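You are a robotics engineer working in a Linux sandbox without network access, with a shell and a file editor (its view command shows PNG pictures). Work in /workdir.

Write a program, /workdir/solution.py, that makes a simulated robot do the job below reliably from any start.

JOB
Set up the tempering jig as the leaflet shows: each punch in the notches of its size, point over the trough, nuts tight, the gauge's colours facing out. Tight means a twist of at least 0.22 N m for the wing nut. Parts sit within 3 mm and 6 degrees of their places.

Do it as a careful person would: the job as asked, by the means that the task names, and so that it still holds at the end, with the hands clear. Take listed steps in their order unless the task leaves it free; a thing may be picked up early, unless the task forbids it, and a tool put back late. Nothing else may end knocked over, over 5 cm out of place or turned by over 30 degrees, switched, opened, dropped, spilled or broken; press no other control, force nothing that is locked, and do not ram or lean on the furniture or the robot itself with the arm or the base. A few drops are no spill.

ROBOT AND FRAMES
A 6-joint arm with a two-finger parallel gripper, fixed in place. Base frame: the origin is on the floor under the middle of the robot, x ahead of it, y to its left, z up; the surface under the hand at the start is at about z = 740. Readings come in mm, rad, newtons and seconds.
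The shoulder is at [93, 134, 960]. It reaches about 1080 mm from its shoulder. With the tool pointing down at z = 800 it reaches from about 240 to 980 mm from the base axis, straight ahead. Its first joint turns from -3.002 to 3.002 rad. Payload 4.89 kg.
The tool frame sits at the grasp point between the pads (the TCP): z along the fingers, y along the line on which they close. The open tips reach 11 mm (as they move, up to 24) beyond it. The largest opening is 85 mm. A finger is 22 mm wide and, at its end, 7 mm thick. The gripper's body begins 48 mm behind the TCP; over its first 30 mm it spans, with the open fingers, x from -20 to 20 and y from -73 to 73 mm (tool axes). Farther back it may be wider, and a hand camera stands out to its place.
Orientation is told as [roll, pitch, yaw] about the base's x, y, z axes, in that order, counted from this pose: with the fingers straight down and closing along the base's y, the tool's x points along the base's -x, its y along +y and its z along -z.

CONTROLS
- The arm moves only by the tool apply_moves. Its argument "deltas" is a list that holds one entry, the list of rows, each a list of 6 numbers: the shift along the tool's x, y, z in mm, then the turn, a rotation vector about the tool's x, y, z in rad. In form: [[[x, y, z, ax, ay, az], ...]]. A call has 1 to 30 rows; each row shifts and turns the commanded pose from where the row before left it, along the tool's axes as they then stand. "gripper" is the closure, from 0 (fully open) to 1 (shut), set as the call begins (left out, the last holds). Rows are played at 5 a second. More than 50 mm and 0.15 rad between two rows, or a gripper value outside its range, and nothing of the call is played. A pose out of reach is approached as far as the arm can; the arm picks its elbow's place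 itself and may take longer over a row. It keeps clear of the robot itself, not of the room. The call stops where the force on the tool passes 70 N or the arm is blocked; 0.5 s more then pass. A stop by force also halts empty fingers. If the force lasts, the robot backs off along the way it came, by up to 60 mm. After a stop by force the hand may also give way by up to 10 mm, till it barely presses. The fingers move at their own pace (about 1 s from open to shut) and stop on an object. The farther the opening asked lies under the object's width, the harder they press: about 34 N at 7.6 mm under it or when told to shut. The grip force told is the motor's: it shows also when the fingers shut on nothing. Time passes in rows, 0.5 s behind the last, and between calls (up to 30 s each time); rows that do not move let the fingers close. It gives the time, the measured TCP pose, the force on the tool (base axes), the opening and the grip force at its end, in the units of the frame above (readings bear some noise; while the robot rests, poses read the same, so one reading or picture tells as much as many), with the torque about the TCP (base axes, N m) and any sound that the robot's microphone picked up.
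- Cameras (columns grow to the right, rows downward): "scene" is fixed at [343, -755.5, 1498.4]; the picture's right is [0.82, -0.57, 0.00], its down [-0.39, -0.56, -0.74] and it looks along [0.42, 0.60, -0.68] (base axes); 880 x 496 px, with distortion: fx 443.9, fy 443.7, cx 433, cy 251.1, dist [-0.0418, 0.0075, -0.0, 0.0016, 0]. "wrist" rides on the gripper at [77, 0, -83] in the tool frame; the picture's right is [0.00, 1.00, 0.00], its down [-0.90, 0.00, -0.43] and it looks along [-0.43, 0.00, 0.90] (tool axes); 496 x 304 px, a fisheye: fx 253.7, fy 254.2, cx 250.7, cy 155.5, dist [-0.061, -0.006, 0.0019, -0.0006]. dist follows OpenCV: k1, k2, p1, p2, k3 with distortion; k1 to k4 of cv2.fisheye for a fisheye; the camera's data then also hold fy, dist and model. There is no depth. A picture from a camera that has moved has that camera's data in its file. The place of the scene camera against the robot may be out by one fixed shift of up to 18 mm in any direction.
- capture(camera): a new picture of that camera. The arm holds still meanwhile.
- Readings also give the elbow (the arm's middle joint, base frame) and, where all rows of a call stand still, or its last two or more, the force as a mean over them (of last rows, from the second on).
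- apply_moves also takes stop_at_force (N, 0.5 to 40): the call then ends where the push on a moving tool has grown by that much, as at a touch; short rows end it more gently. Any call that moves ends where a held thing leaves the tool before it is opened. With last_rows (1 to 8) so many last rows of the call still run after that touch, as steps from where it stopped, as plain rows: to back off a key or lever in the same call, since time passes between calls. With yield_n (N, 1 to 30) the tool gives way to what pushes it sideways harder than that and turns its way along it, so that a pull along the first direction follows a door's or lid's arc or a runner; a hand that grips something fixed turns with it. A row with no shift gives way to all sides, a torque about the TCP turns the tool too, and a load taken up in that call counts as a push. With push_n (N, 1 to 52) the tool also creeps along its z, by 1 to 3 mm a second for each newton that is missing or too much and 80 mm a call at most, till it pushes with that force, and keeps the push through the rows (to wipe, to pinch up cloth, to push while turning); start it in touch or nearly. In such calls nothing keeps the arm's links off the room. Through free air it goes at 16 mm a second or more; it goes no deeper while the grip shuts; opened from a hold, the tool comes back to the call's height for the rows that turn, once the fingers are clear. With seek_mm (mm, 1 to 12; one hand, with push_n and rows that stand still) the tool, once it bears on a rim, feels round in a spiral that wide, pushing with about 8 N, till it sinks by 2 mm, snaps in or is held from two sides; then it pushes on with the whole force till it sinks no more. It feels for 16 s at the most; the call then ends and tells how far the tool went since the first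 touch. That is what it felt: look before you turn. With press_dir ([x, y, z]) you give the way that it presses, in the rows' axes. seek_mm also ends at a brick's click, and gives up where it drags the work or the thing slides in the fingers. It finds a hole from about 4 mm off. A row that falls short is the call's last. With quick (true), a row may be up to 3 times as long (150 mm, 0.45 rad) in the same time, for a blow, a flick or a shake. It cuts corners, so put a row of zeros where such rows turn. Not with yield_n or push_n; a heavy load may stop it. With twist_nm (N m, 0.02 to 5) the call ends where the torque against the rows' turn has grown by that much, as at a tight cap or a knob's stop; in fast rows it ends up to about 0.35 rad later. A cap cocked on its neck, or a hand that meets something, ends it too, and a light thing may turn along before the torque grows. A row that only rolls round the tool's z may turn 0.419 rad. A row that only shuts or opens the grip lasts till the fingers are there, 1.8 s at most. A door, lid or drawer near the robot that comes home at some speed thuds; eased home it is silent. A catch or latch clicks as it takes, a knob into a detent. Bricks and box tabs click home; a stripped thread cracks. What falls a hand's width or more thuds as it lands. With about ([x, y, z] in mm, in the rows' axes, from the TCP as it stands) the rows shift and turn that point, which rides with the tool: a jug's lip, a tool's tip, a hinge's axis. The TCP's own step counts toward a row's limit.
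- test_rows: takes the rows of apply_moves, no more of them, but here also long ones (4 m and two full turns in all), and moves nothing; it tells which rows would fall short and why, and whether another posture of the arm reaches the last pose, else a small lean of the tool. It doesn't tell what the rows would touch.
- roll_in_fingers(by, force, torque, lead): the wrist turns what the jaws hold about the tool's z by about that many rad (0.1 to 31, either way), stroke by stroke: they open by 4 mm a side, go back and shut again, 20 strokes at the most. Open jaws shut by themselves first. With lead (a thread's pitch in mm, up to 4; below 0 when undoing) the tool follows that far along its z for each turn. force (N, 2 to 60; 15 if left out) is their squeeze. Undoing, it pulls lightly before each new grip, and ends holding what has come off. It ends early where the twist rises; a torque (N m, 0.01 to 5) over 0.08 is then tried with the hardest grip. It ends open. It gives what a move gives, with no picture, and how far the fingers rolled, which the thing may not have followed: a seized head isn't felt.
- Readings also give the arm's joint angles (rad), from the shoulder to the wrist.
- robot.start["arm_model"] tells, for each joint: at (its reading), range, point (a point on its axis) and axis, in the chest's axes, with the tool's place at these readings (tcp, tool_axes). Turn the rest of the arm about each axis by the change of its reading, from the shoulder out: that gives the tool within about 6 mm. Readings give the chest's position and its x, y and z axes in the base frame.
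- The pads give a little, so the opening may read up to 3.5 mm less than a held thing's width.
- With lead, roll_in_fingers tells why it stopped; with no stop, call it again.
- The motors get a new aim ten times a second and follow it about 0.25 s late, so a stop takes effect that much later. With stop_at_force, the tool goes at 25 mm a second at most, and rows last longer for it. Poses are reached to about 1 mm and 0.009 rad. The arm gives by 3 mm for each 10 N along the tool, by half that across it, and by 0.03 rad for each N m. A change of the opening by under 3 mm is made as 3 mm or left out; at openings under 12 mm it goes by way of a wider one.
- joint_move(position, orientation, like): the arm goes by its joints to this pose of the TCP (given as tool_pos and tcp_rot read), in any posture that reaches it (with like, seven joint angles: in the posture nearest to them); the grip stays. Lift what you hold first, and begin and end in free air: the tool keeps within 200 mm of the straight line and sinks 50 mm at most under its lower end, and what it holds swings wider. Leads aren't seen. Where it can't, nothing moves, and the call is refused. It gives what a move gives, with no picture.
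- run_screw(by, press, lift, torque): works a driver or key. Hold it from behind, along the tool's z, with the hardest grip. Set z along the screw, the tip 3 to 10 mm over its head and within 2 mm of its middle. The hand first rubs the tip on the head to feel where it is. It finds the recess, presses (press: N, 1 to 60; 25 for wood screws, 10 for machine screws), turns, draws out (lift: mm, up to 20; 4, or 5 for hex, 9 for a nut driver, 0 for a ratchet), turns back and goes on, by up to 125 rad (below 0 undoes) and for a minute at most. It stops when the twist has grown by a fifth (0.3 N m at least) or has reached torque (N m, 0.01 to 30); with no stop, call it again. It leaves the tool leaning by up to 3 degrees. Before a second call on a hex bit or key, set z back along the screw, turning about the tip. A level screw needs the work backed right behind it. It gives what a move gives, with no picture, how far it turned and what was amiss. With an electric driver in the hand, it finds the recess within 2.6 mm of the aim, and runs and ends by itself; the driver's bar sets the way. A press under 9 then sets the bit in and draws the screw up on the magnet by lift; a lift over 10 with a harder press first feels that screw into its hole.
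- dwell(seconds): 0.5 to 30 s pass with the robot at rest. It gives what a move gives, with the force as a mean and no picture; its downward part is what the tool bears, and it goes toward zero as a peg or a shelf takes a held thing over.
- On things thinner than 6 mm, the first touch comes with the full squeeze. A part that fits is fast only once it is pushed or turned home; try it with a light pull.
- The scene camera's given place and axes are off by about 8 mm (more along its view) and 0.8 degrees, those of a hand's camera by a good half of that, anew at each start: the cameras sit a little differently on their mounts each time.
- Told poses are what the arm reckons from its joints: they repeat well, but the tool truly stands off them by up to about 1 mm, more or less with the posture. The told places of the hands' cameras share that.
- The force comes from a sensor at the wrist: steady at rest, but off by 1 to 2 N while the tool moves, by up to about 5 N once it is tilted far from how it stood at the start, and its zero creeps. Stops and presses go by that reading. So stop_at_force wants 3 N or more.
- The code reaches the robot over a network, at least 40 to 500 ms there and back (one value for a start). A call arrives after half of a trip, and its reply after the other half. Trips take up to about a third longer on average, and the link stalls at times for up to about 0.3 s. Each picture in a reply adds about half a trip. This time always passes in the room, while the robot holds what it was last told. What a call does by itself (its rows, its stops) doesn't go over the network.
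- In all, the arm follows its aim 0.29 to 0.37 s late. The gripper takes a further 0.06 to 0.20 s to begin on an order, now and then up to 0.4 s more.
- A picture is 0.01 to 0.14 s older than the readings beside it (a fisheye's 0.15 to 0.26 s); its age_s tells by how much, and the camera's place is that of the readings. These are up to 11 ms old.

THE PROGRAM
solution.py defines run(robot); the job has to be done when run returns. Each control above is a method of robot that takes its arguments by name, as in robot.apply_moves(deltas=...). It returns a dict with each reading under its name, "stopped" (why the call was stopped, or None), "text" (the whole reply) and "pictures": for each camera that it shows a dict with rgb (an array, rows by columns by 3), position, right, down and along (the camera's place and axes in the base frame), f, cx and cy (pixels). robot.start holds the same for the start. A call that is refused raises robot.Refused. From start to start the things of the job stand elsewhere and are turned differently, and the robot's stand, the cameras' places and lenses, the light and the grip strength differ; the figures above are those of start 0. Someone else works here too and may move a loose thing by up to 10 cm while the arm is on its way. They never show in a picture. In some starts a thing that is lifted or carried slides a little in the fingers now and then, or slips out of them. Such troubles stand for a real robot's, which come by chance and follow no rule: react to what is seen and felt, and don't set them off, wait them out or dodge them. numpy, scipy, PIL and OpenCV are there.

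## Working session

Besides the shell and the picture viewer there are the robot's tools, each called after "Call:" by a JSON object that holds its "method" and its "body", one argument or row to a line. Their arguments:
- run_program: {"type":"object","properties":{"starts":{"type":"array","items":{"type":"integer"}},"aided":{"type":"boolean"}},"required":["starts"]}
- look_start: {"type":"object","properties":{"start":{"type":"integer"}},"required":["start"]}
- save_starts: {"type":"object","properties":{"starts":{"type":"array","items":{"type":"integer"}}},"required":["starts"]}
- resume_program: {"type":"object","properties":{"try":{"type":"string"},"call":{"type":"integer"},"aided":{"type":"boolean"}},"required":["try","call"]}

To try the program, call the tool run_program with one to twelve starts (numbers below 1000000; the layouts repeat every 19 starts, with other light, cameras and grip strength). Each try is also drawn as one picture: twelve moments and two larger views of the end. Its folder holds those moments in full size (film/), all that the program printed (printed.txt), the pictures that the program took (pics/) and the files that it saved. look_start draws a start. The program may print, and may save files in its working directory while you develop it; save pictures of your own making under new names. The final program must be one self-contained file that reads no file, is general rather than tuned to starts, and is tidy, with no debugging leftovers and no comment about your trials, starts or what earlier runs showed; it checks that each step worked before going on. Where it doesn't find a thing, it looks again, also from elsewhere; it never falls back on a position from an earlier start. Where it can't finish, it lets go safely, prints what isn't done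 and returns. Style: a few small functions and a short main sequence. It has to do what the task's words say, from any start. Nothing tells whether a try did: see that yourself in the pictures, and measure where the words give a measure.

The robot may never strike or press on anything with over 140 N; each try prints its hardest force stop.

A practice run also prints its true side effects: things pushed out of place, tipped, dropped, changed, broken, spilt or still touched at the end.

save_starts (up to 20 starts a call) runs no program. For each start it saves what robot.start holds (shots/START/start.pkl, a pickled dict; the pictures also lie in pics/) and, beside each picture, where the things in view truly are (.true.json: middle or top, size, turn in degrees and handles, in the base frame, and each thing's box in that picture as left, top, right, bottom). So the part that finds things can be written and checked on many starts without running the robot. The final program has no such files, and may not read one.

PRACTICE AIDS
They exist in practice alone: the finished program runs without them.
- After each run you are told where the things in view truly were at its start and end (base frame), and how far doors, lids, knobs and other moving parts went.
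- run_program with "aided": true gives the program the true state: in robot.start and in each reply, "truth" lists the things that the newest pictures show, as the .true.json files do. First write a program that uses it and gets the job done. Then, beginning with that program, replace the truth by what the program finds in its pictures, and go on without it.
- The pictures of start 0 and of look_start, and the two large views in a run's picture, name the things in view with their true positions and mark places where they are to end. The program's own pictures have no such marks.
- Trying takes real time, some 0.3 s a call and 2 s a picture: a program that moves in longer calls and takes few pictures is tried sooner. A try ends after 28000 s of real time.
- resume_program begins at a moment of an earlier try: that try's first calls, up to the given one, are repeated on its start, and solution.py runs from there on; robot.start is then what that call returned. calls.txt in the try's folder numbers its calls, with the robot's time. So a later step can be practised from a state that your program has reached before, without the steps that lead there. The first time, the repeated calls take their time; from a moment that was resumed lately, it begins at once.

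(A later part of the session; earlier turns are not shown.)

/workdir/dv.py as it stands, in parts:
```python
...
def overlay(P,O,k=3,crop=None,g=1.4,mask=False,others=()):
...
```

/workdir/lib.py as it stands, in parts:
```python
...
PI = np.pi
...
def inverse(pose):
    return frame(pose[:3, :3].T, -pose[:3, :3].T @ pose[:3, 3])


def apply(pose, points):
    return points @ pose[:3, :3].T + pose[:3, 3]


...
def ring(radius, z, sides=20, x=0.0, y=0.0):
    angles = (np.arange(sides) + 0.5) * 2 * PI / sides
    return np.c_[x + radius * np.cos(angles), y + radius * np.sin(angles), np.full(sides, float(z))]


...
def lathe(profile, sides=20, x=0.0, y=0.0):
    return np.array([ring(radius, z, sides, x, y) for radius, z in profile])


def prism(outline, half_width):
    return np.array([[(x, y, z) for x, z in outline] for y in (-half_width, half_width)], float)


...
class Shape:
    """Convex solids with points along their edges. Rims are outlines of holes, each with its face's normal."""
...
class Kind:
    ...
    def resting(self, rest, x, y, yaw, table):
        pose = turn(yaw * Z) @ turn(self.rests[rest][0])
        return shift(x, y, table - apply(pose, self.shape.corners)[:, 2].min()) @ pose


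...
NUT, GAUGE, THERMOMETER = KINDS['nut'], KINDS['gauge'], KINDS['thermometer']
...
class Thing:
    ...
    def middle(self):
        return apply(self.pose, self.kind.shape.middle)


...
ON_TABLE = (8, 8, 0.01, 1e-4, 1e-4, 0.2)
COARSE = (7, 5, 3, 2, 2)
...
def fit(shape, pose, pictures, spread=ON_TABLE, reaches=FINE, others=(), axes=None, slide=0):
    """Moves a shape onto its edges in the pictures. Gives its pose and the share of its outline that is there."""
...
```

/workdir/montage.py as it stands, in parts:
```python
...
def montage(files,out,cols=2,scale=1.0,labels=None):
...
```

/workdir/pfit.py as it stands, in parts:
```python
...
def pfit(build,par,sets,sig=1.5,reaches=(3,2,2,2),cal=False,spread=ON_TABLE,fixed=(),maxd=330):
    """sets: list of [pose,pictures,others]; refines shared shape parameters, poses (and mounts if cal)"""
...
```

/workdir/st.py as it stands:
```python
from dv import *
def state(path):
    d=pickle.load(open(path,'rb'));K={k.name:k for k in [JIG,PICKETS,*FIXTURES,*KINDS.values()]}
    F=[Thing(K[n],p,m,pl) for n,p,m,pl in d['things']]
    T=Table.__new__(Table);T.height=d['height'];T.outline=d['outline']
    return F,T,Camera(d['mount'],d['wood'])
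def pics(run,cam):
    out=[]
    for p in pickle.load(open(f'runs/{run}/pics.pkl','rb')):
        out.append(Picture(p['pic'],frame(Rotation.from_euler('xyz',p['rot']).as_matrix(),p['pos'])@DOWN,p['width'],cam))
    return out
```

View /workdir/tmp/a.png

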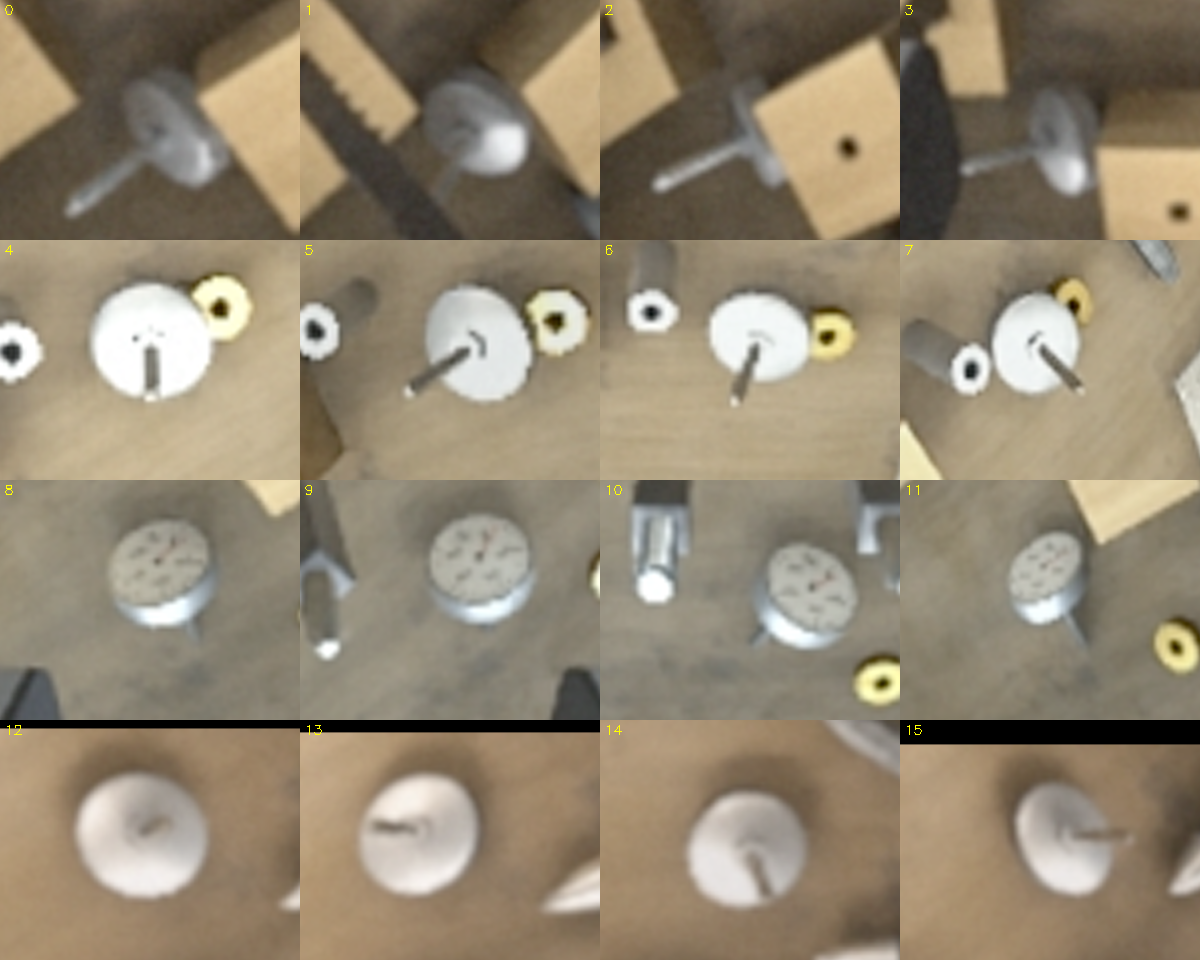

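```bash
cd /workdir; cat pfit.py
cat > t13.py <<'EOF'
from st import *
F,T,cam=state('runs/013_start2/n1.pkl');P=pics('013_start2',cam);ims=[]
pose=NUT.resting(0,380,-200,-2.082+PI/2,T.height)
pose,s=fit(NUT.shape,pose,[P[4],P[5]],ON_TABLE,COARSE);print(s)
for i in (4,5,6): ims.append(overlay(P[i],[(NUT.shape,pose)],6,(pose[:3,3]+10*Z,500,400)))
F0,_,_=state('runs/011_start2/s15.pkl');n=min([t for t in F0 if t.kind is NUT],key=lambda t:t.middle[0]);p2,s=fit(NUT.shape,n.pose,[P[0]],ON_TABLE,COARSE)
ims.append(overlay(P[0],[(NUT.shape,p2)],6,(n.middle,500,400)))
held=inverse(P[6].tool)@pose
for i in (7,8): ims.append(overlay(P[i],[(NUT.shape,P[i].tool@held)],6,((P[i].tool@held)[:3,3]+10*Z,500,400)))
montage(ims,'tmp/a.png',3)
EOF
python t13.py
```

```text
from dv import *
def pfit(build,par,sets,sig=1.5,reaches=(3,2,2,2),cal=False,spread=ON_TABLE,fixed=(),maxd=330):
    """sets: list of [pose,pictures,others]; refines shared shape parameters, poses (and mounts if cal)"""
    keys=[k for k in par if k not in fixed];rng=np.random.default_rng(0)
    par={k:v+(rng.uniform(-.01,.01) if k in keys else 0) for k,v in par.items()};p0=dict(par);nk=len(keys);ns=12 if cal else 6
    sp=np.r_[[sig]*nk,np.tile(np.r_[spread,[8,8,8,.015,.015,.015]][:ns],len(sets))];moved=np.zeros(len(sp))
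    for reach in reaches:
        S=build(par);D=[]
        for k in keys:
            for h in (1e-4,-1e-4,1e-6):
                Q=build({**par,k:par[k]+h}).points
                if Q.shape==S.points.shape: D.append((Q-S.points)/h);break
            else: D.append(0*S.points)
        D=np.stack(D,1);B=[]
        for j,(T,pics,oth) in enumerate(sets):
            for P in pics:
                i,_=visible_edges(P,S,T,oth);i=i[np.linalg.norm(apply(T,S.points[i])-P.pose[:3,3],axis=1)<maxd]
                if len(i)<5: continue
                pts,g,off,st=match_edges(P,S,T,i,reach);R=np.zeros((len(i),len(sp)))
                R[:,:nk]=(D[i]*(g@T[:3,:3])[:,None]).sum(2);o=nk+ns*j
                R[:,o:o+6]=motion_rows(pts,g,frame(np.eye(3),T[:3,3]))
                if cal:R[:,o+6:o+12]=-motion_rows(pts,g,P.pose)
                B.append((R,off,st))
        R,off,st=map(np.concatenate,zip(*B));x=robust_step(R,off,st,reach,sp,moved);moved+=x
        for k,d in zip(keys,x):par[k]+=d
        for j,s in enumerate(sets):
            o=nk+ns*j;pv=frame(np.eye(3),s[0][:3,3]);s[0]=pv@nudge(x[o:o+6])@inverse(pv)@s[0]
            if cal:s[1][0].mount+=x[o+6:o+12]
    print('n',len(off),'med',np.median(abs((R@x-off)[st>.5])).round(3),{k:round(float(par[k]),2) for k in keys})
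    return par
0.48501055778367325
```

View /workdir/tmp/a.png

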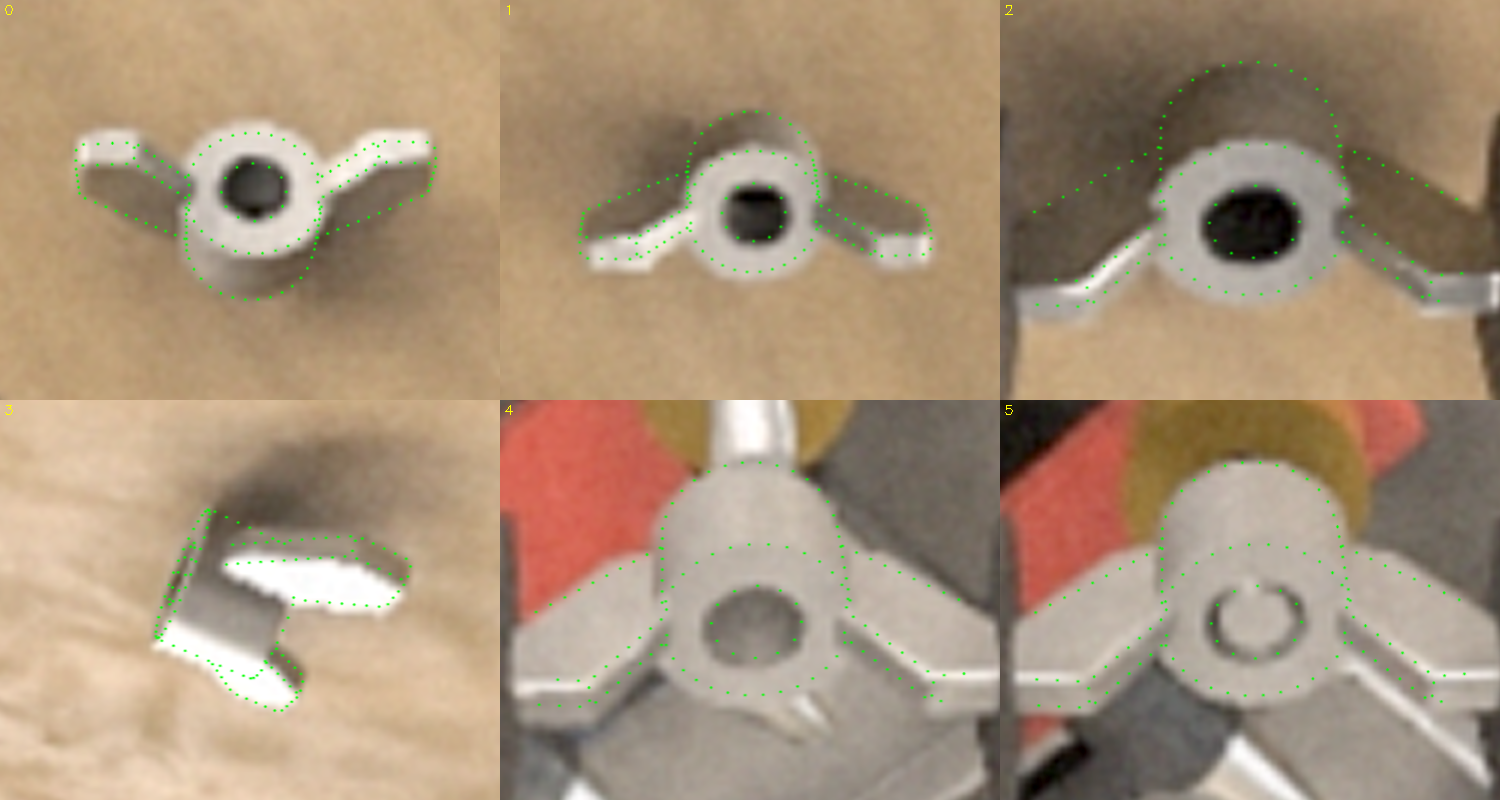

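```bash
cd /workdir; cat >> t13.py <<'EOF'
from pfit import pfit
def build(p):
    wing=np.array([(7.0,p['z0']),(p['xm'],p['zm']),(p['x1'],p['z1']),(p['x1'],p['z2']),(p['x3'],p['z2']),(7.0,p['z4'])])
    return Shape([lathe([(p['r'],0),(p['r'],p['h'])],16)]+[prism(wing*(s,1),p['t']) for s in (-1,1)],[(ring(p['b'],p['h'],12),Z),(ring(p['b'],0,12),-Z)],1.5)
par=dict(z0=1.5,xm=11,zm=4,x1=20,z1=14.5,z2=22,x3=13.2,z4=13,r=8,h=13,t=1.9,b=3.9)
sets=[[pose,[P[4],P[5]],()],[p2,[P[0]],()]]+[[P[i].tool@held,[P[i]],()] for i in (6,7,8)]
g=P[1].tool;h2=inverse(P[1].tool)@p2
for k in range(2): par=pfit(build,par,sets,sig=1.0,reaches=(4,3,2,2),spread=(1,1,.01,1e-3,1e-3,.05))
S=build(par);ims=[]
for T_,ps,_ in sets:
    for p in ps: ims.append(overlay(p,[(S,T_)],6,(apply(T_,10*Z),500,400)));print(fit(S,T_,[p])[1])
montage(ims,'tmp/a.png',3)
EOF
python t13.py
```

```text
0.48501055778367325
n 840 med 0.334 {'z0': 1.67, 'xm': 11.27, 'zm': 4.01, 'x1': 19.27, 'z1': 14.63, 'z2': 22.16, 'x3': 12.97, 'z4': 12.92, 'r': 8.55, 'h': 12.64, 't': 1.74, 'b': 4.09}
n 835 med 0.319 {'z0': 1.82, 'xm': 11.56, 'zm': 4.02, 'x1': 19.19, 'z1': 14.54, 'z2': 22.05, 'x3': 12.99, 'z4': 12.75, 'r': 8.58, 'h': 12.41, 't': 1.75, 'b': 4.13}
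0.7903133981342462
0.7713709260175083
0.7369176552481378
0.6286530373416562
0.8053302691611225
0.7976905968138386
```

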